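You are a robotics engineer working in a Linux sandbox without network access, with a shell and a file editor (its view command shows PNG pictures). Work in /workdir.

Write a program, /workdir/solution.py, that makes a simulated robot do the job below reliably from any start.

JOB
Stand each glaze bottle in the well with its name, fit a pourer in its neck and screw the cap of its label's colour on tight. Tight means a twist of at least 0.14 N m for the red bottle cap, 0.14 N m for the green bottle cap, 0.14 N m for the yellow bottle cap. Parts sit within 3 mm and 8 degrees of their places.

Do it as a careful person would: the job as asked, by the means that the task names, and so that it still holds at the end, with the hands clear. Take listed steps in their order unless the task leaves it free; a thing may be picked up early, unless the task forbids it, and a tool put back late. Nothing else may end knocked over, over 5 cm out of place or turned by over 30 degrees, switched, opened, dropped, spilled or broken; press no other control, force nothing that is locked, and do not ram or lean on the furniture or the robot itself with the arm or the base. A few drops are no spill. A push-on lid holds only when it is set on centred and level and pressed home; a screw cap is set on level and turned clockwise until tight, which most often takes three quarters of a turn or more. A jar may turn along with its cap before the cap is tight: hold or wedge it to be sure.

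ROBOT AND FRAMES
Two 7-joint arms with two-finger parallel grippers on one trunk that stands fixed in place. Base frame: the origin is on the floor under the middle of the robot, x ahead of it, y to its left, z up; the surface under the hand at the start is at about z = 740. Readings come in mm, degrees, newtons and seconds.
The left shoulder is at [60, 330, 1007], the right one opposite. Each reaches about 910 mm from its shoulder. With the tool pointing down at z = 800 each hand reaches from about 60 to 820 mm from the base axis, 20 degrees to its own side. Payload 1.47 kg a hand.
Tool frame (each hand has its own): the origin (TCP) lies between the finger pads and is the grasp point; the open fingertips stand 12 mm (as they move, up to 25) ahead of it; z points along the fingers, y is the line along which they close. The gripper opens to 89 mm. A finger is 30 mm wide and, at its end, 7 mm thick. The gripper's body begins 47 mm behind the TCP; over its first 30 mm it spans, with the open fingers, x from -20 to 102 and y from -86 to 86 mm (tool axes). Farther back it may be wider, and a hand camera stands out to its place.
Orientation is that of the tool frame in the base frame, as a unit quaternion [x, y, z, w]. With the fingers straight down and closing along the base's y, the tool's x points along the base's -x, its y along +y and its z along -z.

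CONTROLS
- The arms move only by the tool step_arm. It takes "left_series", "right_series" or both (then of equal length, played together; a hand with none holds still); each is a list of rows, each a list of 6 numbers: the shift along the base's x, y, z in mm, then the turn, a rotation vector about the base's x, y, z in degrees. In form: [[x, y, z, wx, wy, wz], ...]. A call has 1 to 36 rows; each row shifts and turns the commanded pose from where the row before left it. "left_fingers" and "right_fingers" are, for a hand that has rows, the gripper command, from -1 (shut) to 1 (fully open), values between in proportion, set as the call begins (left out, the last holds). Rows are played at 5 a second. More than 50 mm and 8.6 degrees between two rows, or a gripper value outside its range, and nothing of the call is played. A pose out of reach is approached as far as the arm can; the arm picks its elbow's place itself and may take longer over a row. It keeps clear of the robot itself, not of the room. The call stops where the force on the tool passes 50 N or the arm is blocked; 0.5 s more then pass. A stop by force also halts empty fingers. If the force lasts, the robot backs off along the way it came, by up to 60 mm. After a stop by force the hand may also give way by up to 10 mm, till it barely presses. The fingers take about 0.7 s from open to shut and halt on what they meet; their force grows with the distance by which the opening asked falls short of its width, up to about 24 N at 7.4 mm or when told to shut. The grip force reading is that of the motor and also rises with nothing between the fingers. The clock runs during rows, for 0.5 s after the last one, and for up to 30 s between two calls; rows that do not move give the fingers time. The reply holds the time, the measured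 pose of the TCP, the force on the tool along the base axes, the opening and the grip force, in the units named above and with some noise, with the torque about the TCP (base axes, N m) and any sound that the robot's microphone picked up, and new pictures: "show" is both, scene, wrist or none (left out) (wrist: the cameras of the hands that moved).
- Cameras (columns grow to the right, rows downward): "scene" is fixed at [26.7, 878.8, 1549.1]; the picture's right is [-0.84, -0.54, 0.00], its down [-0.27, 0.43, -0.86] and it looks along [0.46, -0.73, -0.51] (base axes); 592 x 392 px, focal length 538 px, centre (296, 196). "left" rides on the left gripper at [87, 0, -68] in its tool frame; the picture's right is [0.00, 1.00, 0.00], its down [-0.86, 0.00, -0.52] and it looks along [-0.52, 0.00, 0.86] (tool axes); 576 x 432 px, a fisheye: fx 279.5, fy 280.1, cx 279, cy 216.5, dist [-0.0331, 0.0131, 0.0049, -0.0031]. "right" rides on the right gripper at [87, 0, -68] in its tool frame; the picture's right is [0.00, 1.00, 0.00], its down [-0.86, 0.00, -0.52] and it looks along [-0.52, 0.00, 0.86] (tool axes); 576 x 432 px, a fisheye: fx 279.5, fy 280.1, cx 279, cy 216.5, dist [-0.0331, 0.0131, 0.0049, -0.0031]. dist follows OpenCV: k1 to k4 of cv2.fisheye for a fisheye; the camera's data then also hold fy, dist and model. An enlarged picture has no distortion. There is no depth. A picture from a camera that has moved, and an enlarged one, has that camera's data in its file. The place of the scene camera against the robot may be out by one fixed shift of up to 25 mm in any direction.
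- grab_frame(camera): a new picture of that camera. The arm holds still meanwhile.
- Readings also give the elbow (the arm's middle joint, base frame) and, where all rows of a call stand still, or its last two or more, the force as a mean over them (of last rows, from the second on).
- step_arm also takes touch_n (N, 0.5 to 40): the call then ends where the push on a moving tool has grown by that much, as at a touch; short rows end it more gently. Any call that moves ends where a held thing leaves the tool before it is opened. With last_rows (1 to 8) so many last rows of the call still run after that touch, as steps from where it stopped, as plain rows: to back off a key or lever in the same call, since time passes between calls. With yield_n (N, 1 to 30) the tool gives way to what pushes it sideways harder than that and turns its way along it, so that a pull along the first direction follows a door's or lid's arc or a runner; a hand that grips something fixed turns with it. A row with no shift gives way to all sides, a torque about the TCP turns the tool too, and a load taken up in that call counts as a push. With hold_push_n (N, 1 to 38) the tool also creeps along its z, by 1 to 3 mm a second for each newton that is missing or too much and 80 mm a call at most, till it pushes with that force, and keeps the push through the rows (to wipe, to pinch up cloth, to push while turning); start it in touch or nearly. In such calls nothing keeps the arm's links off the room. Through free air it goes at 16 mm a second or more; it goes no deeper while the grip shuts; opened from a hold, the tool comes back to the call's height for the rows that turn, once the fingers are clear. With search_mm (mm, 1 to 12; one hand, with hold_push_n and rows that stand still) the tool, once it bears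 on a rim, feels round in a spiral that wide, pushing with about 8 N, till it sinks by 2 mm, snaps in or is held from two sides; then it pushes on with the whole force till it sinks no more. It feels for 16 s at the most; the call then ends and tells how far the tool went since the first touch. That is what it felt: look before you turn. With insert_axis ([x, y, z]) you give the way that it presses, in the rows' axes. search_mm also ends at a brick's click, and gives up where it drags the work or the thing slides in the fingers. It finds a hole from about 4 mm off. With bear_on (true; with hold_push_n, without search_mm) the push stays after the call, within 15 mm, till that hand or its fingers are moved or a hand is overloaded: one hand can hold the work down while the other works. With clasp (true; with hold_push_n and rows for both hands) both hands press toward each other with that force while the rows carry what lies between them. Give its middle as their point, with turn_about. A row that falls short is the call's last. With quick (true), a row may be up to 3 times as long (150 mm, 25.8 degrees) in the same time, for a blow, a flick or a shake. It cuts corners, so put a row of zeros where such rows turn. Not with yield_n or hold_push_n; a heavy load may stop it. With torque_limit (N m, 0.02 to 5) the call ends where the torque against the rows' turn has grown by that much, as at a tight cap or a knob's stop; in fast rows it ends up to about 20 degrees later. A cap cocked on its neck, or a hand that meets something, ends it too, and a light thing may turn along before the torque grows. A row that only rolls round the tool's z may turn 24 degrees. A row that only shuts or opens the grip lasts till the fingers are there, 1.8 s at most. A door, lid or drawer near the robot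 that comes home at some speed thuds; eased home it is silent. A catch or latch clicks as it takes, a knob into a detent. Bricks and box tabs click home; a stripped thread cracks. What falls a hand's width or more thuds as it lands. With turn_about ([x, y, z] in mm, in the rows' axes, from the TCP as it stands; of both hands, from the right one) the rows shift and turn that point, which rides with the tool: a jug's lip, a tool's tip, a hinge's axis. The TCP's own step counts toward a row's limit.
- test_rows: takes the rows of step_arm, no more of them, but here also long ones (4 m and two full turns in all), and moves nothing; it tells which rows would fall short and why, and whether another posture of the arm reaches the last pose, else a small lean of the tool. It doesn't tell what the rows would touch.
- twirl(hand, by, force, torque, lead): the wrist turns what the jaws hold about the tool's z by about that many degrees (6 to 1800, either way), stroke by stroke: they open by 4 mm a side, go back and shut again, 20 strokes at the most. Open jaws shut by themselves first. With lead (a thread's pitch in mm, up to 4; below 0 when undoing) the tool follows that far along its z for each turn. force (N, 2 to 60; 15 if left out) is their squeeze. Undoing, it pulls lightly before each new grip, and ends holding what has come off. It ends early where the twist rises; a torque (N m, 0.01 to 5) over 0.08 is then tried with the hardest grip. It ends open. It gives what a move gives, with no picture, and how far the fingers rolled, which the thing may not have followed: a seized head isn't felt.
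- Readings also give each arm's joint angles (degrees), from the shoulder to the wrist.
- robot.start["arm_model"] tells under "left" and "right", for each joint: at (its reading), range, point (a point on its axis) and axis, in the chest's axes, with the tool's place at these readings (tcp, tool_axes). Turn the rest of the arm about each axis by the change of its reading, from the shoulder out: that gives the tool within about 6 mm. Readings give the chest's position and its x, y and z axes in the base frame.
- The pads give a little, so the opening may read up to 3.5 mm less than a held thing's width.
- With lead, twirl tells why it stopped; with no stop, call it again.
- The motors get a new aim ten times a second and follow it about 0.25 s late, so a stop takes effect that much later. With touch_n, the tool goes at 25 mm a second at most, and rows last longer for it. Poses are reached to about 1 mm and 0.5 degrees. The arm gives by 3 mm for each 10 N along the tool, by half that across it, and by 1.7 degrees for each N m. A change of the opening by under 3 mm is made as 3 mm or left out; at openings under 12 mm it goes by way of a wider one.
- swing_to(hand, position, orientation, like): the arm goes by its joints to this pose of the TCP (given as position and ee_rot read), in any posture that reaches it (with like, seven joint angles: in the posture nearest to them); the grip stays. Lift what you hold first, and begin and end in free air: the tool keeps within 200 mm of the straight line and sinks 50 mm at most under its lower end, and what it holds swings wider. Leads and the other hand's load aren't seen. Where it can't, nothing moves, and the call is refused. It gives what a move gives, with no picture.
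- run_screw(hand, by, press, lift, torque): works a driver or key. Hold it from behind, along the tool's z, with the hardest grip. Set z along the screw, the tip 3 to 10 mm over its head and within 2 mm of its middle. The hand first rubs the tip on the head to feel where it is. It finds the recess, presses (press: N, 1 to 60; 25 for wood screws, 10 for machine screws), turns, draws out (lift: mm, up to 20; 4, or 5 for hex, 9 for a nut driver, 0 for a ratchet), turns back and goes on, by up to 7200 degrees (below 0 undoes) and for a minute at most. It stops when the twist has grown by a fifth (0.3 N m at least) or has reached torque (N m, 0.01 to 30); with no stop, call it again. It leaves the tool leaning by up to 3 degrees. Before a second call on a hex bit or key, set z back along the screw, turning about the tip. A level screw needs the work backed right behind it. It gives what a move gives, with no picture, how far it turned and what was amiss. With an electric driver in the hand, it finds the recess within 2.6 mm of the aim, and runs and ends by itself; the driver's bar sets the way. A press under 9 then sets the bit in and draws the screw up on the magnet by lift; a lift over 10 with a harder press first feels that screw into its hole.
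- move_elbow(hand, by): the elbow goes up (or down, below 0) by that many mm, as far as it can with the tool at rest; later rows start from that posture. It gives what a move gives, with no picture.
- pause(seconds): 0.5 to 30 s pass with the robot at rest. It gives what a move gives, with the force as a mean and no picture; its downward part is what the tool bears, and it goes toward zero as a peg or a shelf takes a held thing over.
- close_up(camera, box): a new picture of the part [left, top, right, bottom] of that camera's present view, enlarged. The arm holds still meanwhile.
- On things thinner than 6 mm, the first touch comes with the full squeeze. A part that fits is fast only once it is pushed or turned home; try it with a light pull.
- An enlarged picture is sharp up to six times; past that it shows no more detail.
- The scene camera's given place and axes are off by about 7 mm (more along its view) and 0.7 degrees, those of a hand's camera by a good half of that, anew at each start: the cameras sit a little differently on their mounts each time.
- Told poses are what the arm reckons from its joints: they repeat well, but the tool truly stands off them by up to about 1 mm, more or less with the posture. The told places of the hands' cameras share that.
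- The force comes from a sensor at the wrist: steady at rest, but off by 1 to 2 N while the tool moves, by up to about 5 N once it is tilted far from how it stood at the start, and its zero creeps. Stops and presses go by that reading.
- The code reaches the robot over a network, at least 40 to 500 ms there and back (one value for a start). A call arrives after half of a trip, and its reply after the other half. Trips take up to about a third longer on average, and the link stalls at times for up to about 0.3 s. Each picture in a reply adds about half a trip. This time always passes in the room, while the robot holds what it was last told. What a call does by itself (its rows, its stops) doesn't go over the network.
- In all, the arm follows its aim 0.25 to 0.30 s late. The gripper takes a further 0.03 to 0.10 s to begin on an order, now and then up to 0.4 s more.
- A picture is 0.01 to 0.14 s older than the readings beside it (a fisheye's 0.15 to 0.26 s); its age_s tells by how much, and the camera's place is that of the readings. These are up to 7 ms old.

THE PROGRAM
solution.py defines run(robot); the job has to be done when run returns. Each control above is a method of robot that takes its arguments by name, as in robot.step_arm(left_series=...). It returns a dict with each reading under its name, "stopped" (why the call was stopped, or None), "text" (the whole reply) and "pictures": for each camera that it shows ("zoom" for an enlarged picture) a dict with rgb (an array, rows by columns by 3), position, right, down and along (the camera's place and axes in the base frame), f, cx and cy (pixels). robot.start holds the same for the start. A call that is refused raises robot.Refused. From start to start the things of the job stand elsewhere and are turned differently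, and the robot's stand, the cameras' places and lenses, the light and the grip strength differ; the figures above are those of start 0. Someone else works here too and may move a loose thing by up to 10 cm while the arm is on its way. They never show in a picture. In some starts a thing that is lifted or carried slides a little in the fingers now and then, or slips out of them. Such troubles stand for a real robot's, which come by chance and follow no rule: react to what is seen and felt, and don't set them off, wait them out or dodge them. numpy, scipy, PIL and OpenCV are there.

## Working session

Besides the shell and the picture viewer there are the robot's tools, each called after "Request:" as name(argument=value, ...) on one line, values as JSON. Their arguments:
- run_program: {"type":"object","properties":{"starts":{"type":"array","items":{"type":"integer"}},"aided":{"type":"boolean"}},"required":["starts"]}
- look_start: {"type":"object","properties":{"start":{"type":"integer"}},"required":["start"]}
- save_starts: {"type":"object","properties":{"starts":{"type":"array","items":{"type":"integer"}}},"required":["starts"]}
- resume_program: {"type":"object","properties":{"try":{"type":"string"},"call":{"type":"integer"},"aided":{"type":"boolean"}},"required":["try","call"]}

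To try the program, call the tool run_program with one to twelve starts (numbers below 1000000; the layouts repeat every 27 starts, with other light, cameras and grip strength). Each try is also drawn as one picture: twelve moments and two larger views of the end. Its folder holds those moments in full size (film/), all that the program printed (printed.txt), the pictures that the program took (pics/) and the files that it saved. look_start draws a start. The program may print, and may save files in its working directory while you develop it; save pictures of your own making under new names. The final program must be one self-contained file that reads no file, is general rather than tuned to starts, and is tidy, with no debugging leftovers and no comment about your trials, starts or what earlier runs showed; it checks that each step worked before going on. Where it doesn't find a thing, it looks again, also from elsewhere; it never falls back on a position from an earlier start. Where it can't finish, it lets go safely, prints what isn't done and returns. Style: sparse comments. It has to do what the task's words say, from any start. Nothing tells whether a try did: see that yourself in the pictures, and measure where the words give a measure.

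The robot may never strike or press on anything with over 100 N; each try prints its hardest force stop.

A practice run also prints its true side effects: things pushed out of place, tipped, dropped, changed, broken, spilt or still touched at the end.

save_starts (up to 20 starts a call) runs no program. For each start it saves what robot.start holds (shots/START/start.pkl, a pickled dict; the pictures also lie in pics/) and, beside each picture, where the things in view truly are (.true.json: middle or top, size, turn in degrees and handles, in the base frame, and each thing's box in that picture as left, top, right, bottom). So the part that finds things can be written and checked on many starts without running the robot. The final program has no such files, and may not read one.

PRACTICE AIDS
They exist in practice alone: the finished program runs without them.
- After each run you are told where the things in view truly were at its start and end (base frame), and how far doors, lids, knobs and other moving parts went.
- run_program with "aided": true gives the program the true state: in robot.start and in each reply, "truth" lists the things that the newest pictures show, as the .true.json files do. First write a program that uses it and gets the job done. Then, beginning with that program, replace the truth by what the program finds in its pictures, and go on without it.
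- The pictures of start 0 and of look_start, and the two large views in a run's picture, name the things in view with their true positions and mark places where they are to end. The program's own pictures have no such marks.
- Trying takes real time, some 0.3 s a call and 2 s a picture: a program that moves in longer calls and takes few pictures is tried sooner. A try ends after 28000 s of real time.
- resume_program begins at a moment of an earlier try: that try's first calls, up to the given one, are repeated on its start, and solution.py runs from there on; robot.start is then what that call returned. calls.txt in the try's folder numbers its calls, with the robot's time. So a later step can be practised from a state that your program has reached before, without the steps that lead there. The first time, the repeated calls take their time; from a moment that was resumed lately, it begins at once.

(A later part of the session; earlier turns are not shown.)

View /workdir/tmp/a.png

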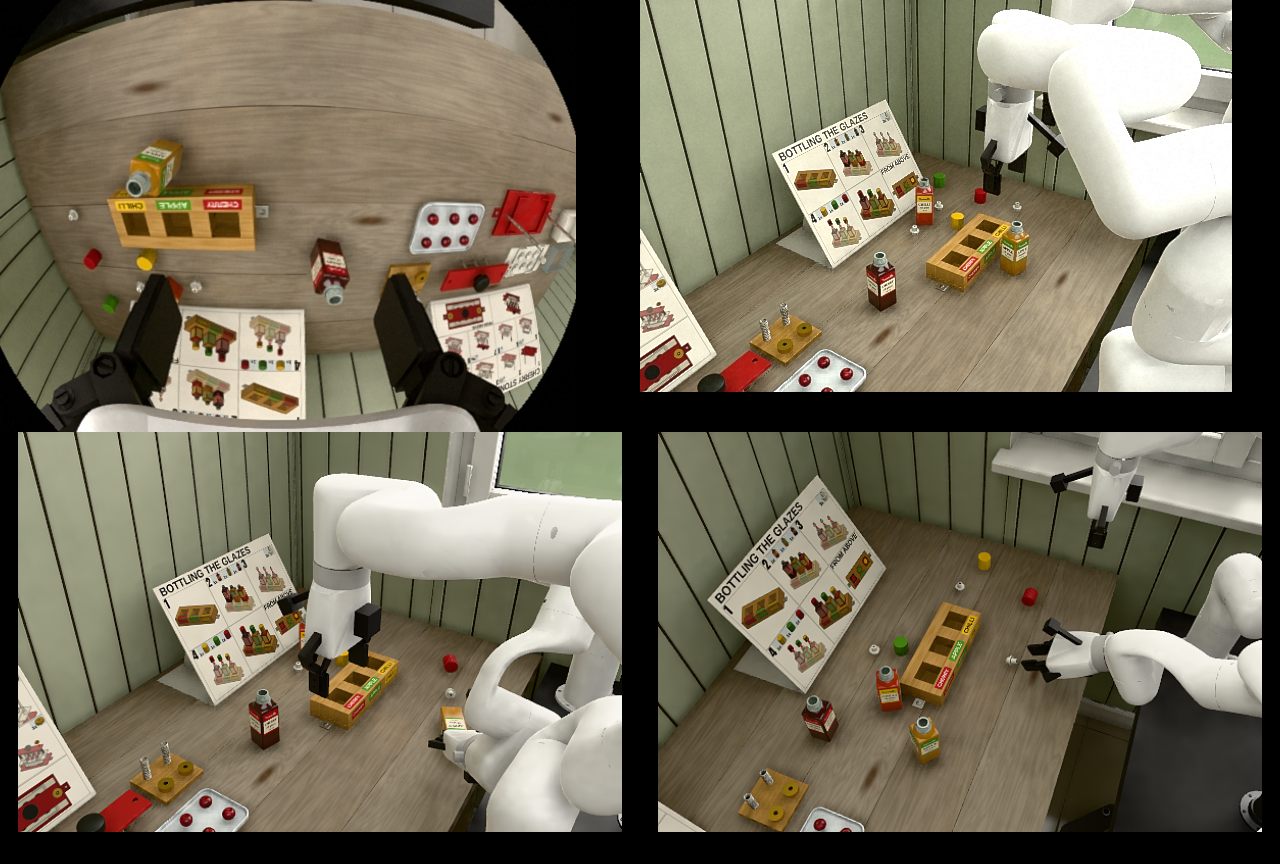

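```bash
cd /workdir && wc -l src/*.py && cat src/10_geometry.py src/50_hand.py
```

```text
  223 src/10_geometry.py
   80 src/20_view.py
  176 src/30_fit.py
  223 src/40_parts.py
  298 src/50_hand.py
  182 src/60_scout.py
  246 src/70_handler.py
  116 src/90_main.py
 1544 total
"""Stand the glaze bottles in their wells, fit the pourers and screw the caps on."""
import itertools
from contextlib import suppress
from dataclasses import dataclass, field

import cv2
import numpy as np
from scipy import ndimage
from scipy.spatial.transform import Rotation

# Lengths in mm, angles in degrees; a pose is a 4 x 4 matrix in the base frame.
TABLE, OPEN = 740.0, 89.0
UP = np.array([0.0, 0.0, 1.0])
COLOURS = ("red", "green", "yellow")
FLAVOUR = {"red": "cherry", "green": "apple", "yellow": "chilli"}
RACK_HALF, RACK_HEIGHT = (50.0, 125.0), 46.0
WELL_HALF, WELL_DEPTH, WELL_PLACES = 23.6, 34.0, (80.0, 0.0, -80.0)
LEAFLET_HALF = 210.0
THREAD_PITCH = 3.0


# ---------------------------------------------------------------- geometry

def pose(position=(0, 0, 0), rotation=np.eye(3)):
    matrix = np.eye(4)
    matrix[:3, :3], matrix[:3, 3] = rotation, position
    return matrix


def turn(x=0.0, y=0.0, z=0.0):
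    return Rotation.from_rotvec([x, y, z], degrees=True).as_matrix()


def rotvec(rotation):
    return Rotation.from_matrix(rotation).as_rotvec(degrees=True)


def nudge(step):
    return pose(step[:3], turn(*step[3:]))


def shifted(matrix, by):
    return pose(by) @ matrix


def change(start, end):
    """The shift and turn, in base axes, that lead from one pose to the other."""
    return np.r_[(end - start)[:3, 3], rotvec(end[:3, :3] @ start[:3, :3].T)]


def between(start, end, share):
    step = share * change(start, end)
    return pose(start[:3, 3] + step[:3], turn(*step[3:]) @ start[:3, :3])


def place(matrix, points):
    return np.asarray(points) @ matrix[:3, :3].T + matrix[:3, 3]


def local(matrix, points):
    return (np.asarray(points) - matrix[:3, 3]) @ matrix[:3, :3]


def length(vectors):
    return np.linalg.norm(vectors, axis=-1)


def unit(vectors):
    return vectors / (length(vectors)[..., None] + 1e-12)


def wrap(angle, period=360.0):
    return (angle + period / 2) % period - period / 2


def bearing(vector):
    return np.degrees(np.arctan2(vector[..., 1], vector[..., 0]))


def lean(matrix):
    return np.degrees(np.arccos(np.clip(matrix[2, 2], -1, 1)))


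def levelled(matrix, height):
    return pose((*matrix[:2, 3], height), turn(z=bearing(matrix[:3, 0])))


def pointing(heading, tilt=0.0):
    """Fingers down, camera toward the heading, fingertips then swung that way by the tilt."""
    return turn(z=heading) @ turn(x=180) @ turn(y=tilt)


def from_above(tools):
    """Which tool poses point downward and close along a level line."""
    return (tools[:, 2, 2] < -0.25) & (np.abs(tools[:, 2, 1]) < 0.2)


@dataclass
class Solid:
    """A prism on its frame's z axis: a rectangle of half sizes x, y, widened by a radius."""
    frame: np.ndarray
    x: float
    y: float
    radius: float
    bottom: float
    top: float

    def distance(self, points):
        p = local(self.frame, points)
        side = self._outside(np.abs(p[..., 0]) - self.x, np.abs(p[..., 1]) - self.y) - self.radius
        return self._outside(side, np.maximum(self.bottom - p[..., 2], p[..., 2] - self.top))

    @staticmethod
    def _outside(a, b):
        return np.hypot(np.maximum(a, 0), np.maximum(b, 0)) + np.minimum(np.maximum(a, b), 0)


def distance(solids, points):
    nearest = np.full(np.shape(points)[:-1], 1e3)
    for solid in solids:
        nearest = np.minimum(nearest, solid.distance(points))
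    return nearest


def in_sight(points, eye, solids):
    steps = np.minimum(np.geomspace(3, 300, 48), length(eye - points)[:, None])
    return distance(solids, points[:, None] + unit(eye - points)[:, None] * steps[..., None]).min(1) > -0.4


def balls(xs, ys, zs, radius):
    return [(*centre, radius) for centre in itertools.product(xs, ys, zs)]


def fingertip(width):
    """How far the fingertips stand ahead of the TCP at this opening."""
    return np.sqrt(55.0 ** 2 - (width / 2 - 9) ** 2) - 30.0


def hand_balls(width):
    """The gripper and wrist as balls (x, y, z, radius) in the tool frame."""
    a, tip = width / 2, fingertip(width)
    both = np.array([-1.0, 1.0])
    return np.array(
        balls((-12, -6, 0, 6, 12), both * (a + 3.5), tip - np.array([3.5, 10, 19, 29, 39]), 3.7)
        + balls((-4, 4), both * (a + 9), tip - np.array([15, 25, 35]), 6)
        + balls((-8, 8), both * (a + 11), [tip - 47], 8)
        + balls((-7, 7), both * (a + 20), [tip - 55], 8)
        + balls((-7, 7), both * (a + 29), [tip - 63], 8)
        + balls([0], both * (48 + 0.36 * width), [-41 - 0.32 * width], 9)
        + balls([0], both * (48 + 0.2 * width), [-58 - 0.25 * width], 9)
        + balls((-8, 15), (-37, -12, 12, 37), [-65], 17)
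        + balls((-10, 13), (-32, -11, 11, 32), [-90], 22)
        + balls((-13, 13), (-27, 0, 27), (-115, -140), 25)
        + balls([-47], (-9, 9), (-95, -113), 16)
        + balls([0], both * 46, [-170], 12)
        + balls([0], [0], (-172, -205, -245, -280), 44)
        + [(90, 0, -86, 22), (60, 0, -110, 12)])


class Linkage:
    """Kinematics and rough shape of one arm."""

    def __init__(self, start, name):
        model = start["arm_model"][name]
        chest = pose(start["chest position"], np.transpose(start["chest axes"]))
        self.rest = np.array(model["at"])
        self.limits = np.array(model["range"]) + (6, -6)
        self.points = place(chest, model["point"])
        self.axes = unit(np.array(model["axis"]) @ chest[:3, :3].T)
        self.tool = chest @ pose(model["tcp"], turn(*rotvec(np.transpose(model["tool_axes"]))))
        self.shoulder = self.points[0]
        self.sense = np.sign(self.axes[0, 2])
        self.swivel = -15.0 if name == "right" else 0.0   # leans the elbow away from the wall

    def chain(self, joints):
        """Points and axes of all joints, and the tool pose, for rows of joint angles."""
        frame = np.tile(np.eye(4), (len(joints), 1, 1))
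        points, axes = [], []
        for point, axis, angle in zip(self.points, self.axes, (joints - self.rest).T):
            points.append(frame[:, :3, :3] @ point + frame[:, :3, 3])
            axes.append(frame[:, :3, :3] @ axis)
            step = np.tile(np.eye(4), (len(joints), 1, 1))
            step[:, :3, :3] = Rotation.from_rotvec(np.outer(angle, axis), degrees=True).as_matrix()
            step[:, :3, 3] = point - step[:, :3, :3] @ point
            frame = frame @ step
        return np.stack(points, 1), np.stack(axes, 1), frame @ self.tool

    def solve(self, goals):
        """Elbow-up joint angles for the tool poses, and which of them are reached."""
        goals, swivel = np.asarray(goals), self.swivel
        azimuth = bearing(goals[:, :3, 3] - 200 * goals[:, :3, 2] - self.shoulder)
        joints = np.tile([0.0, 15.0, swivel, 105.0, 0.0, 55.0, 0.0], (len(goals), 1))
        joints[:, 0] = self.sense * azimuth - 0.7 * swivel
        joints[:, 6] = self.sense * wrap(azimuth - bearing(goals[:, :3, 1]) - 90)
        for count in range(24):
            points, axes, tool = self.chain(joints)
            twist = np.cross(tool[:, :3, :3], goals[:, :3, :3], axis=1).sum(2) / 2
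            miss = np.c_[(goals - tool)[:, :3, 3] / 5, np.degrees(twist)]
            sweep = np.cross(axes, tool[:, None, :3, 3] - points) * np.pi / 180 / 5
            jacobian = np.concatenate([sweep, axes], 2)
            pull = np.array([0, 0, 1, 0, 0.1, 0, 0]) * 0.05 * 0.64 ** count
            normal = jacobian @ jacobian.transpose(0, 2, 1) + np.diag(pull + 0.004)
            drive = (jacobian @ miss[..., None])[..., 0] + pull * (np.eye(7)[2] * swivel - joints)
            step = np.linalg.solve(normal, drive[..., None])[..., 0]
            step *= 25 / np.maximum(np.abs(step).max(1, keepdims=True), 25)
            joints = np.clip(joints + step, *self.limits.T)
        stretch = length(points[:, 4] - self.shoulder)
        return joints, (length(miss) < 0.2) & (stretch < 642) & (stretch > 230)

    def shape(self, joints, hand):
        """Centres of the arm's and the hand's balls for rows of joint angles, and their radii."""
        points, axes, tool = self.chain(joints)
        shoulder, elbow, wrist = points[:, 0], points[:, 3], points[:, 4]
        forearm = axes[:, 4] * np.sum((elbow - wrist) * axes[:, 4], 1, keepdims=True)
        inner, outer, flank = self.sense * axes[:, 1], -self.sense * axes[:, 3], self.sense * axes[:, 5]
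        arm = [(shoulder + 80 * inner, 54), (elbow, 54), (elbow + 80 * outer, 50),
               (wrist + 0.92 * forearm + 10 * outer, 56), (wrist + 0.76 * forearm, 48),
               (wrist + 0.6 * forearm, 46), (wrist + 0.45 * forearm - 20 * flank, 44),
               (wrist + 0.3 * forearm - 60 * flank, 40), (wrist + 0.15 * forearm - 75 * flank, 42),
               (wrist - 72 * flank, 48), (wrist, 48), (wrist + 45 * flank, 48)]
        held = hand[:, :3] @ tool[:, :3, :3].transpose(0, 2, 1) + tool[:, None, :3, 3]
        centres = np.concatenate([np.stack([centre for centre, _ in arm], 1), held], 1)
        return centres, np.r_[[radius for _, radius in arm], hand[:, 3]]


# ---------------------------------------------------------------- the room and the hands

class Setback(Exception):
    """A step did not work; it may be tried again."""


@dataclass
class Room:
    rack: np.ndarray = None
    wells: dict = field(default_factory=dict)
    wall: float = None
    leaflet: np.ndarray = None
    parts: list = field(default_factory=list)
    lost: list = field(default_factory=list)

    def known(self, kind, colour=None):
        return [part for part in self.parts if part.kind is kind and part.colour == colour]

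    def lacks(self, kind, colour):
        if kind is POURER:
            return sum(part.kind is POURER for part in self.parts) < len(COLOURS)
        return not self.known(kind, colour)

    def neighbours(self, part, within):
        """The loose parts that near to it, the nearest first."""
        gaps = {other: length((other.middle - part.middle)[:2]) for other in self.parts
                if other is not part and not other.seated}
        return [other for other in sorted(gaps, key=gaps.get) if gaps[other] < within]

    def lose(self, part):
        if part in self.parts:
            self.parts.remove(part)
            self.lost.append(part)

    def loose_layer(self, without=()):
        """The layer over the table in which a loose part may turn up if somebody moves it."""
        tops = [part.kind.height for part in self.parts + self.lost if not part.seated and part not in without]
        return Solid(pose((700, 0, TABLE)), 520, 1500, 0, -1000, max(tops, default=0.0))

    def solids(self, without=()):
        solids = [Solid(pose((700, 0, TABLE)), 520, 1500, 0, -100, -8)]
        if self.rack is not None:
            solids.append(Solid(self.rack, *RACK_HALF, 0, -RACK_HEIGHT, 0))
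            solids.append(Solid(self.rack, 12, RACK_HALF[1] + 26, 0, -RACK_HEIGHT, 6 - RACK_HEIGHT))
        if self.wall is not None:
            # Wall, pier, sill, window and its handle: x from, x to, how far out of the wall, z from, z to.
            for near, far, out, low, high in ((-900, 600, 0, -100, 250), (-15, 600, 0, 0, 1200),
                                              (-900, 35, 50, 205, 255), (-900, 0, -72, 0, 1200),
                                              (-510, -440, -25, 535, 700)):
                middle = pose(((near + far) / 2, out - self.wall - 200, 0))
                solids.append(Solid(self.rack @ middle, (far - near) / 2, 200, 0, low, high))
        if self.leaflet is not None:
            solids.append(Solid(self.leaflet @ pose(rotation=turn(y=30)) @ pose((40, 0, 0)), 42, 211, 0, -60, 306))
            solids.append(Solid(self.leaflet @ pose((160, 0, 0)), 35, 211, 0, 0, 200))
            solids.append(Solid(self.leaflet @ pose((400, 0, 0)), 200, 1500, 0, 0, 1200))
        for part in self.parts:
            if part not in without:
                solids += part.solids()
        return solids


def loaded_hand(part, held):
    bulk = np.array(part.kind.bulk, float)
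    return np.r_[hand_balls(part.width), np.c_[place(held, bulk[:, :3]), bulk[:, 3]]]


class Hand:
    """One arm with its gripper and camera. It works while the other one is parked."""

    def __init__(self, robot, name, room):
        self.robot, self.name, self.room = robot, name, room
        self.reading = robot.start
        self.linkage = Linkage(robot.start, name)
        picture = robot.start["pictures"][name]
        self.mount = self.told_mount = np.linalg.inv(self.tool) @ camera_pose(picture)
        self.first_view = View(picture, self.tool, self.mount)
        self.parking = self.read("joint angles")
        self.steady = False
        self.other = self.rack = self.part = self.held = self.firm_width = None

    def read(self, key):
        return np.array(self.reading[f"{self.name}_{key}"])

    @property
    def tool(self):
        return tool_pose(self.reading, self.name)

    @property
    def width(self):
        return float(self.read("width"))

    def outward(self, point):
        return bearing(np.asarray(point)[:2] - self.linkage.shoulder[:2])

    def call(self, control, **arguments):
        try:
            self.reading = getattr(self.robot, control)(**arguments)
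        except self.robot.Refused as refusal:
            raise Setback(refusal) from refusal
        self.steady = control == "pause"
        if self.part:
            self.part.frame = self.tool @ self.held
            if self.width < 3:
                part, self.part = self.part, None
                for upset in [part, *self.room.neighbours(part, 1.3 * part.kind.height)]:
                    self.room.lose(upset)
                raise Setback(f"the {part} left the fingers")
        return self.reading["stopped"]

    def look(self, point, radius):
        """An enlarged picture of what lies within the radius around the point."""
        if not self.steady:
            self.call("pause", seconds=0.5)
        seen = local(self.tool @ self.mount, point)
        size = np.array(self.first_view.rgb.shape[1::-1])
        half = int(np.clip(self.first_view.focal[0] * np.arctan(radius / length(seen)), 48, 170))
        middle = np.clip(self.first_view.pixels(seen), half, size - half).astype(int)
        reply = self.robot.close_up(camera=self.name, box=np.r_[middle - half, middle + half].tolist())
        picture = reply["pictures"]["zoom"]
        # The camera's axes are told to more places than the tool's quaternion.
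        tool = pose(self.tool[:3, 3], camera_pose(picture)[:3, :3] @ self.told_mount[:3, :3].T)
        return View(picture, tool, self.mount, self.width)

    def look_at(self, part):
        return self.look(place(part.frame, 0.62 * part.kind.height * UP), 0.4 * part.kind.height + 24)

    def rows(self, rows, **options):
        return self.call("step_arm", **{self.name + "_series": np.asarray(rows).tolist()}, **options)

    def move(self, goal, step=20.0, **options):
        """Goes straight to the pose; returns why it stopped, if it did."""
        way = change(self.tool, goal)
        count = int(np.clip(np.ceil(max(length(way[:3]) / step, length(way[3:]) / 6)), 1, 36))
        return self.rows([way / count] * count, **options)

    def go(self, goal, **options):
        stopped = self.move(goal, **options)
        if stopped:
            self.call("pause", seconds=0.5)
            raise Setback(stopped)

    def align(self, goal, point=(0, 0, 0)):
        """Trims the tool's place till this point of its frame is where the goal has it."""
        for _ in range(4):
            miss = place(goal, point) - place(self.tool, point)
            if length(miss * (1, 1, 0.5)) < 0.5 or self.move(shifted(self.tool, miss), touch_n=8):
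                break

    def grip(self, width):
        self.rows(np.zeros((2, 6)), **{self.name + "_fingers": float(np.clip(width / 44.5 - 1, -1, 1))})

    def twirl(self, by, torque):
        """Turns the cap between the fingers along its thread; returns why that stopped, if it did."""
        for _ in range(3):
            if self.call("twirl", hand=self.name, by=by, torque=torque, lead=THREAD_PITCH * by / abs(by)):
                break
        note("twirl", self.reading["stopped"], self.reading["fingers rolled"])
        return self.reading["stopped"] or ""

    def obstacles(self, without=()):
        gripper = np.array(balls([0], (-35, 35), (-20, -75), 52) + balls([0], [0], (-140, -210), 62)
                           + [(85, 0, -90, 32)])
        centres, radii = self.other.linkage.shape(self.other.parking[None], gripper)
        return (self.room.solids(without)
                + [Solid(pose(centre), 0, 0, radius, -radius, radius) for centre, radius in zip(centres[0], radii)])

    def margins(self, tools, width, solids):
        """The postures for the tool poses, and the room that each leaves beyond the least that is safe."""
        joints, reached = self.linkage.solve(tools)
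        centres, radii = self.linkage.shape(joints, hand_balls(width))
        return joints, np.where(reached, np.min(distance(solids, centres) - 1.12 * radii - 1.5, 1), -np.inf)

    def route_margin(self, path, shape, solids):
        """By how much a way through these postures keeps more room than it should."""
        centres, radii = self.linkage.shape(path, shape)
        margin = np.inf
        for solid in solids:
            gaps = solid.distance(centres) - radii
            wanted = np.minimum(*(gaps[end] - 2 + 0.05 * length(centres - centres[end]) for end in (0, -1)))
            margin = min(margin, np.min(gaps - np.minimum(wanted, 18.0)))
        return margin

    def raised(self, tool, height):
        """The pose lifted to the height and drawn in as far as reach demands, and its posture."""
        inward = unit((self.linkage.shoulder - tool[:3, 3]) * (1, 1, 0))
        poses = [shifted(tool, max(height - tool[2, 3], 0) * UP + by * inward) for by in range(0, 330, 10)]
        postures, reached = self.linkage.solve(poses)
        return poses[reached.argmax()], postures[reached.argmax()]

    def travel(self, goal):
        """Swings the empty hand to the pose, by way of higher postures where things are in the way."""
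        def margin_by(*postures):
            stops = [self.read("joint angles"), *postures, joints]
            legs = [np.linspace(a, b, 6 + int(np.max(np.abs(b - a) * (1, 1, 1, 1, 1, 1, 0.25))))
                    for a, b in zip(stops, stops[1:])]
            return self.route_margin(np.concatenate(legs), hand_balls(self.width), solids)

        (joints,), (reached,) = self.linkage.solve([goal])
        if not reached:
            raise Setback(f"the {self.name} hand cannot reach {goal[:3, 3].round()}")
        solids = [*self.obstacles(), self.room.loose_layer()]
        best, margin = [], margin_by()
        for height in np.arange(min(self.tool[2, 3], goal[2, 3]) + 40, 1260, 50):
            if margin >= 0:
                break
            first, middle, last = (self.raised(tool, height) for tool in (self.tool, self.rest_pose(25, 900), goal))
            for stops in ([first], [last], [first, last], [middle], [first, middle, last]):
                room = margin_by(*(posture for _, posture in stops)) if margin < 0 else margin
                if room > margin:
                    best, margin = stops, room
        if margin < -6:
            raise Setback(f"the {self.name} hand has no free way to {goal[:3, 3].round()}")
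        for tool, posture in [*best, (goal, joints)]:
            stopped = self.call("swing_to", hand=self.name, position=tool[:3, 3].tolist(), like=posture.tolist(),
                                orientation=Rotation.from_matrix(tool[:3, :3]).as_quat().tolist())
            if stopped:
                raise Setback(stopped)

    def route(self, start, goal, part, held):
        """The poses through which straight lines take a held part to the goal; None if there are none."""
        solids, shape = self.obstacles([part]), loaded_hand(part, held)
        clear = TABLE + self.room.loose_layer([part]).top + 20 + length(held[:3, 3])
        lifted = self.raised(start, start[2, 3] + 60)[0]
        best, margin = None, -6.0
        for extra, (ahead, detour) in itertools.product((0, 40, 80, 130), ((0, 0), (90, 0), (0, 120))):
            height = max(lifted[2, 3], goal[2, 3], clear) + extra
            first, last = self.raised(start, height)[0], self.raised(goal, height)[0]
            first = shifted(first, ahead * unit((last - first)[:3, 3]))
            middle = between(first, last, 0.5)
            middle = shifted(middle, detour * unit((self.linkage.shoulder - middle[:3, 3]) * (1, 1, 0)))
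            stops = [start, lifted, first, *[middle] * bool(detour), last, goal]
            path, reached = self.linkage.solve(
                [between(a, b, share) for a, b in zip(stops, stops[1:])
                 for share in np.linspace(0, 1, 2 + int(length(change(a, b)) / 10))])
            if reached.mean() > 0.9 and np.abs(np.diff(path, axis=0)).max() < 45:
                room = self.route_margin(path, shape, solids)
                if room > margin:
                    best, margin = stops[1:], room
            if margin >= 0:
                break
        return best

    def rest_pose(self, inward=5, height=1080.0):
        heading = self.linkage.sense * inward
        position = self.linkage.shoulder * (1, 1, 0) + turn(z=heading) @ (300, 0, height)
        return pose(position, pointing(heading))

    def park(self):
        if length(change(self.tool, self.rest_pose())) > 10:
            self.travel(self.rest_pose())
        self.parking = self.read("joint angles")

    def overlook(self, point, height):
        """Holds the camera that high over the point, looking about straight down."""
        away = length(point[:2] - self.linkage.shoulder[:2])
        goals = []
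        for short, aside, tilt in itertools.product((0, 50, 100, 160, 220, 300), (0, 5, 10, 16, 24), (25, 42)):
            rotation = pointing(self.outward(point) + self.linkage.sense * aside, tilt)
            eye = self.linkage.shoulder * (1, 1, 0) + (away - short) * unit(rotation[:, 0] * (1, 1, 0))
            goals.append(pose(eye + (TABLE + height) * UP - rotation @ self.mount[:3, 3], rotation))
        self.other.park()
        free = self.margins(goals, OPEN, self.obstacles())[1] > 10
        if not free.any():
            raise Setback(f"the {self.name} hand has no room over {point.round()}")
        self.travel(goals[free.argmax()])
        if self.width < OPEN - 5:
            self.grip(OPEN)

    def calibrate(self):
        """Finds the camera's true mount, and the rack as this arm reckons it, from views of the rack."""
        def arrange(state):
            for view in views:
                view.frame = view.tool @ self.told_mount @ nudge(state[:6])
            return self.room.rack @ nudge(state[6:])

        middle = self.room.rack[:3, 3]
        heading = self.outward(middle)
        away = min(length((middle - self.linkage.shoulder)[:2]), 660)
        self.other.park()
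        views = []
        for height in (205, 235):
            for roll, tilt, short, aside in ((-125, 0, 0, 0), (0, 5, 0, -70), (0, 42, 40, 0),
                                             (0, 12, 0, 70), (125, 0, 0, 0)):
                position = self.linkage.shoulder * (1, 1, 0) + turn(z=heading) @ (away - short, aside, TABLE + height)
                with suppress(Setback):
                    self.travel(pose(position, pointing(heading - self.linkage.sense * roll, tilt)))
                    views.append(self.look(middle, 140))
            rack, share = fit(views, rack_outline, arrange, (5, 5, 5, 0.6, 0.6, 0.6, 9, 9, 0.3, 0.1, 0.1, 1),
                              (10, 8, 5, 3, 2, 1.5, 1.5))
            note("calib", self.name, len(views), round(share, 2), rack[:3, 3], rotvec(rack[:3, :3]))
            if share > 0.6 and len(views) > 3:
                self.mount, self.rack = np.linalg.inv(views[0].tool) @ views[0].frame, rack
                KEEP[self.name] = (self.mount, self.rack)
                self.room.rack = levelled(rack, TABLE + RACK_HEIGHT)
                self.room.wells = max([self.room.wells] + [read_wells(view, rack) for view in views], key=len)
                return
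```

```bash
cd /workdir && cat src/40_parts.py
```

```text
# ---------------------------------------------------------------- the parts
# A part's frame is at the middle of its foot, with z toward its top.

GLAZE_CUE = {"red": np.array([0.2, -0.8, 0.0]), "green": WARM, "yellow": HUE["red"]}
GLAZE_TINT = {"red": (-1.2, 0.95, 0.55), "green": (0.0, 0.25, 2.1), "yellow": (-0.4, 1.15, 1.35)}


def drum(lower, upper, cue, eye, count=48, swell=0.0):
    """The silhouette of a round body between two rims (radius, z); its side swells past rounded rims."""
    edges = []
    for (radius, z), end in ((lower, -1), (upper, 1)):
        rim = circle(radius, z, cue, count)
        near = facing(rim, eye)
        rim[near, 2] = end * UP
        edges.append(rim[near != (end * (eye[2] - z) > 0)])
    if length(eye[:2]) > lower[0] + 0.2 * abs(eye[2]):
        spread = np.degrees(np.arccos(lower[0] / length(eye[:2])))
        for side in (turn(z=bearing(eye) + sign * spread)[:, 0] for sign in (-1, 1)):
            edges.append(line(*((radius + swell) * side + z * UP for radius, z in (lower, upper)), side, cue, 2))
    return np.concatenate(edges)


def bottle_outline(colour, eye):
    middle, half, rounding = 49 * UP, np.array([20.0, 20.0, 46.0]), 2.9
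    faces = np.r_[np.eye(3), -np.eye(3)]
    slant = [unit(eye - middle - (half + rounding) * normal) @ normal for normal in faces]
    edges = [drum((15.5, 110.5), (15.5, 112.5), -WARM, eye), drum((11.8, 126), (11.8, 127.8), ANY, eye, 30)]
    if eye[2] > 135:
        edges.append(circle(9.05, 128, ANY, 48))
    for a, b in itertools.permutations(range(6), 2):
        corner, along = middle + half * (faces[a] + faces[b]), np.cross(faces[a], faces[b]) * half
        if slant[a] > 0 >= slant[b] and along.any():
            across = np.cross(unit(along), unit(eye - corner))
            corner = corner + rounding * unit(across)
            cue = GLAZE_CUE[colour] if slant[a] > 0.75 else ANY
            edges.append(line(corner - along, corner + along, across, cue, 3 / length(across) ** 2))
    for normal, seen in zip(faces, slant):
        if seen > 0.25 and not normal[2]:
            face, across = 23.2 * normal, 18.5 * np.cross(UP, normal)
            band = rectangle(face + 84.6 * UP, across, 8.2 * UP, HUE[colour], 2.5)
            edges += [rectangle(face + 60.5 * UP, across, 15.8 * UP, (-0.3, 0.3, 0.8), 2.5),
                      band[band[:, 2, 2] > -0.5]]
    return np.concatenate(edges)


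def pourer_outline(colour, eye):
    hole = [circle(2.75, 24, -BRIGHT, 40)] if unit(eye - 24 * UP)[2] > 0.1 else []
    return np.concatenate([*hole, drum((6.45, 12), (5.87, 23.5), ANY, eye, 24),
                           drum((11.95, 9), (11.95, 12), ANY, eye), drum((8.3, 0.5), (8.3, 9), ANY, eye, 30, 0.4)])


def cap_outline(colour, eye):
    edges = drum((16.7, 0.55), (16.7, 34.35), HUE[colour], eye, 60, 0.23)
    edges[edges[:, 0, 2] > 34.3, 3] = ANY   # glare may take the colour from the top
    return np.concatenate([edges, circle(13.5, 0, -BRIGHT, 48)]) if unit(eye)[2] < -0.15 else edges


@dataclass(frozen=True, eq=False)
class Kind:
    name: str
    outline: object
    prisms: tuple
    bulk: list
    width: float    # where the fingers take it,
    hold: float     # how high over its foot that is,
    depth: float    # how far behind the fingertips,
    floor: float    # how low a fingertip may come,
    run_in: float   # and from how far they close in
    entry: float    # how far it sinks from the rim of its place to its seat
    leans: tuple    # in which it can lie when it has fallen,
    mark: float     # and how far from its foot is what then catches the eye

    @property
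    def height(self):
        return self.prisms[-1][-1]

    @property
    def waist(self):
        """The width of its widest piece, and how high the middle of that is."""
        x, _, radius, bottom, top = max(self.prisms, key=lambda prism: prism[0] + prism[2])
        return 2 * (x + radius), (bottom + top) / 2


BOTTLE = Kind("bottle", bottle_outline,
              ((21, 21, 2, 0, 98), (0, 0, 19, 98, 107), (0, 0, 15, 107, 113), (0, 0, 12, 113, 128)),
              balls((-13, 13), (-13, 13), (12, 37, 62, 87), 14) + [(0, 0, 115, 16)],
              width=46, hold=84, depth=14, floor=50, run_in=85, entry=WELL_DEPTH, leans=(90,), mark=84)
POURER = Kind("pourer", pourer_outline, ((0, 0, 8.5, 0, 9), (0, 0, 12, 9, 12), (0, 0, 6, 12, 24)),
              [(0, 0, 11, 13)],
              width=12, hold=19.2, depth=5, floor=14, run_in=50, entry=9, leans=(67, 90, 117, 180), mark=11)
CAP = Kind("cap", cap_outline, ((0, 0, 16.7, 0, 35),), balls((-7, 7), (-7, 7), (9, 26), 10),
           width=33.5, hold=22, depth=10, floor=3, run_in=55, entry=8.5, leans=(90, 180), mark=17.5)


@dataclass(eq=False)
class Part:
    kind: Kind
    colour: str
    frame: np.ndarray
    seated: bool = False
    fallen: bool = False

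    def __str__(self):
        return f"{self.colour or 'white'} {self.kind.name}"

    @property
    def middle(self):
        return place(self.frame, self.kind.height / 2 * UP)

    @property
    def top(self):
        return place(self.frame, self.kind.height * UP)

    @property
    def lowest(self):
        aside, upward = np.abs(self.frame[2, :2]), self.frame[2, 2]
        return self.frame[2, 3] + min(z * upward - aside @ (x, y) - radius * length(aside)
                                      for x, y, radius, *ends in self.kind.prisms for z in ends)

    @property
    def width(self):
        return self.kind.waist[0] if self.fallen else self.kind.width

    def solids(self):
        return [Solid(self.frame, *prism) for prism in self.kind.prisms]

    def outline(self, eye):
        edges = self.kind.outline(self.colour, eye)
        return edges[in_sight(edges[:, 0], eye, [Solid(np.eye(4), *prism) for prism in self.kind.prisms])]

    def spins(self):
        """The turns about its own axis after which it looks the same."""
        return [pose(rotation=turn(z=angle)) for angle in range(0, 360, 90 if self.kind is BOTTLE else 15)]

    def fit(self, views, solids, slack, reach, axes=np.eye(3)):
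        """Refines the pose, with that slack along and about the axes; returns the share of the outline found."""
        pivot = pose(place(self.frame, self.kind.hold * UP), axes)
        rest = np.linalg.inv(pivot) @ self.frame
        self.frame, share = fit(views, self.outline, lambda state: pivot @ nudge(state) @ rest,
                                np.maximum(slack, 0.003), (reach, 0.6 * reach, 1.5, 1.2, 1.2), solids)
        return share

    def fit_resting(self, views, solids, reach=4.0):
        if self.fallen:
            return self.fit(views, solids, (reach, reach, 1.5, 3, 3, 15), reach)
        return self.fit(views, solids, (reach, reach, 1, 0, 0, 12 * (self.kind is BOTTLE)), reach)

    def holds(self, tilts=None):
        """Tool poses, in the part's frame, in which the fingers take it."""
        kind, holds = self.kind, []
        for tilt in tilts or (0, 10, -10, 20, -20, 30, -30, 40, 50, 58) + (5, -5) * (kind is not BOTTLE):
            sine, cosine = np.abs(turn(y=tilt)[2, [0, 2]])
            lowest = kind.floor + kind.depth * cosine
            # How far from the pad's lower side the part is held; the slightest tilt serves close to a wall.
            inset = 22 if abs(tilt) == 5 else np.clip((kind.hold - lowest) / (sine + 1e-9), 6, 15)
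            pad = np.array([np.sign(tilt) * (inset - 15), 0, fingertip(kind.width) - kind.depth])
            hold = pose(max(kind.hold, lowest + inset * sine) * UP, pointing(0, tilt)) @ pose(-pad)
            holds += [spin @ hold for spin in self.spins()]
        return np.array(holds)

    def waist_holds(self):
        """Tool poses, in the part's frame, in which the fingers take it from above however it lies."""
        width, height = self.kind.waist
        holds = np.array([pose(height * UP, pointing(0, tilt)) @ pose((aside, 0, 0.19 * width - fingertip(width)))
                          for tilt in range(0, 360, 10) for aside in (0, -8, 8)])
        holds = (np.array(self.spins())[:, None] @ holds).reshape(-1, 4, 4)
        return holds[from_above(self.frame @ holds)]


def resting(kind, colour, point, heading, tilt):
    """Such a part on the table in that lean, with its mark over the point."""
    frame = pose(point, turn(z=heading) @ turn(y=tilt)) @ pose(-kind.mark * UP)
    part = Part(kind, colour, frame, fallen=tilt > 0)
    part.frame = shifted(frame, (TABLE - part.lowest) * UP)
    return part


def ring_means(image, inner, outer, step, sectors=1):
    """The image's mean over each sector of a ring around every pixel."""
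    count = int(np.ceil(outer / step))
    offsets = mesh((-count, -count), (count + 1, count + 1), 1.0, 0.0) * step
    ring = (length(offsets) >= inner) & (length(offsets) <= outer)
    sector = (bearing(offsets) % 360 * sectors / 360).astype(int)
    masks = [(ring & (sector == k)).astype(np.float32) for k in range(sectors)]
    return np.array([cv2.filter2D(image.astype(np.float32), -1, mask / mask.sum()) for mask in masks])


def hue_masks(tints):
    _, red, yellow = np.moveaxis(tints, -1, 0)
    return {"red": (red > 0.45) & (yellow < 0.2), "green": (red < -0.3) & (yellow > 0.15),
            "yellow": (yellow > 1.0) & (np.abs(red - 0.1) < 0.17)}


def sightings(view, kind, fallen, centre, radius):
    """Colours and points at which the view seems to show parts of this kind, the likeliest first."""
    step = 1.5
    level = TABLE + (13 if kind is POURER else kind.width if fallen else kind.height)
    points = mesh(centre[:2] - radius - 25, centre[:2] + radius + 25, step, level)
    shown = view.shows(points)
    tints = (tint(view.colours(points)) - table_tint(view)) * shown[..., None]
    blue = blueness(tints)
    if kind is CAP:
        scores = {colour: ring_means(mask, 0, 16, step)[0] - ring_means(mask, 19, 24, step)[0] - 0.55
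                  for colour, mask in hue_masks(tints).items()}
    elif kind is POURER:
        around = np.sort(ring_means(blue, 17, 22, step, 6), 0)
        dye = ring_means(np.abs(tints[..., 1] + 0.08), 0, 10, step)[0]
        scores = {None: ring_means(blue, 3, 10.5, step)[0] - np.maximum(around[-1], -0.6) - dye - 0.2}
    elif fallen:
        scores = {colour: ring_means(mask, 0, 20, step)[0] - 0.22 for colour, mask in hue_masks(tints).items()}
    else:
        rim = ring_means(blue - 1.5 * np.maximum(tints[..., 1], -0.17), 9.7, 11.6, step, 6).min(0)
        bore = ring_means(blue + 2 * np.abs(tints[..., 1] + 0.2), 0, 7.5, step)[0]
        scores = {None: np.minimum(rim - bore - 0.25, rim + 0.1) - 0.1}
    shown &= length(points[..., :2] - centre[:2]) < radius
    found = []
    for colour, score in scores.items():
        score = cv2.GaussianBlur(score, (0, 0), 0.7)
        peaks = (score > 0) & (score == ndimage.maximum_filter(score, 21)) & shown
        found += [(value, colour, point) for value, point in zip(score[peaks], points[peaks])]
    return [entry[1:] for entry in sorted(found, key=lambda entry: -entry[0])]
```

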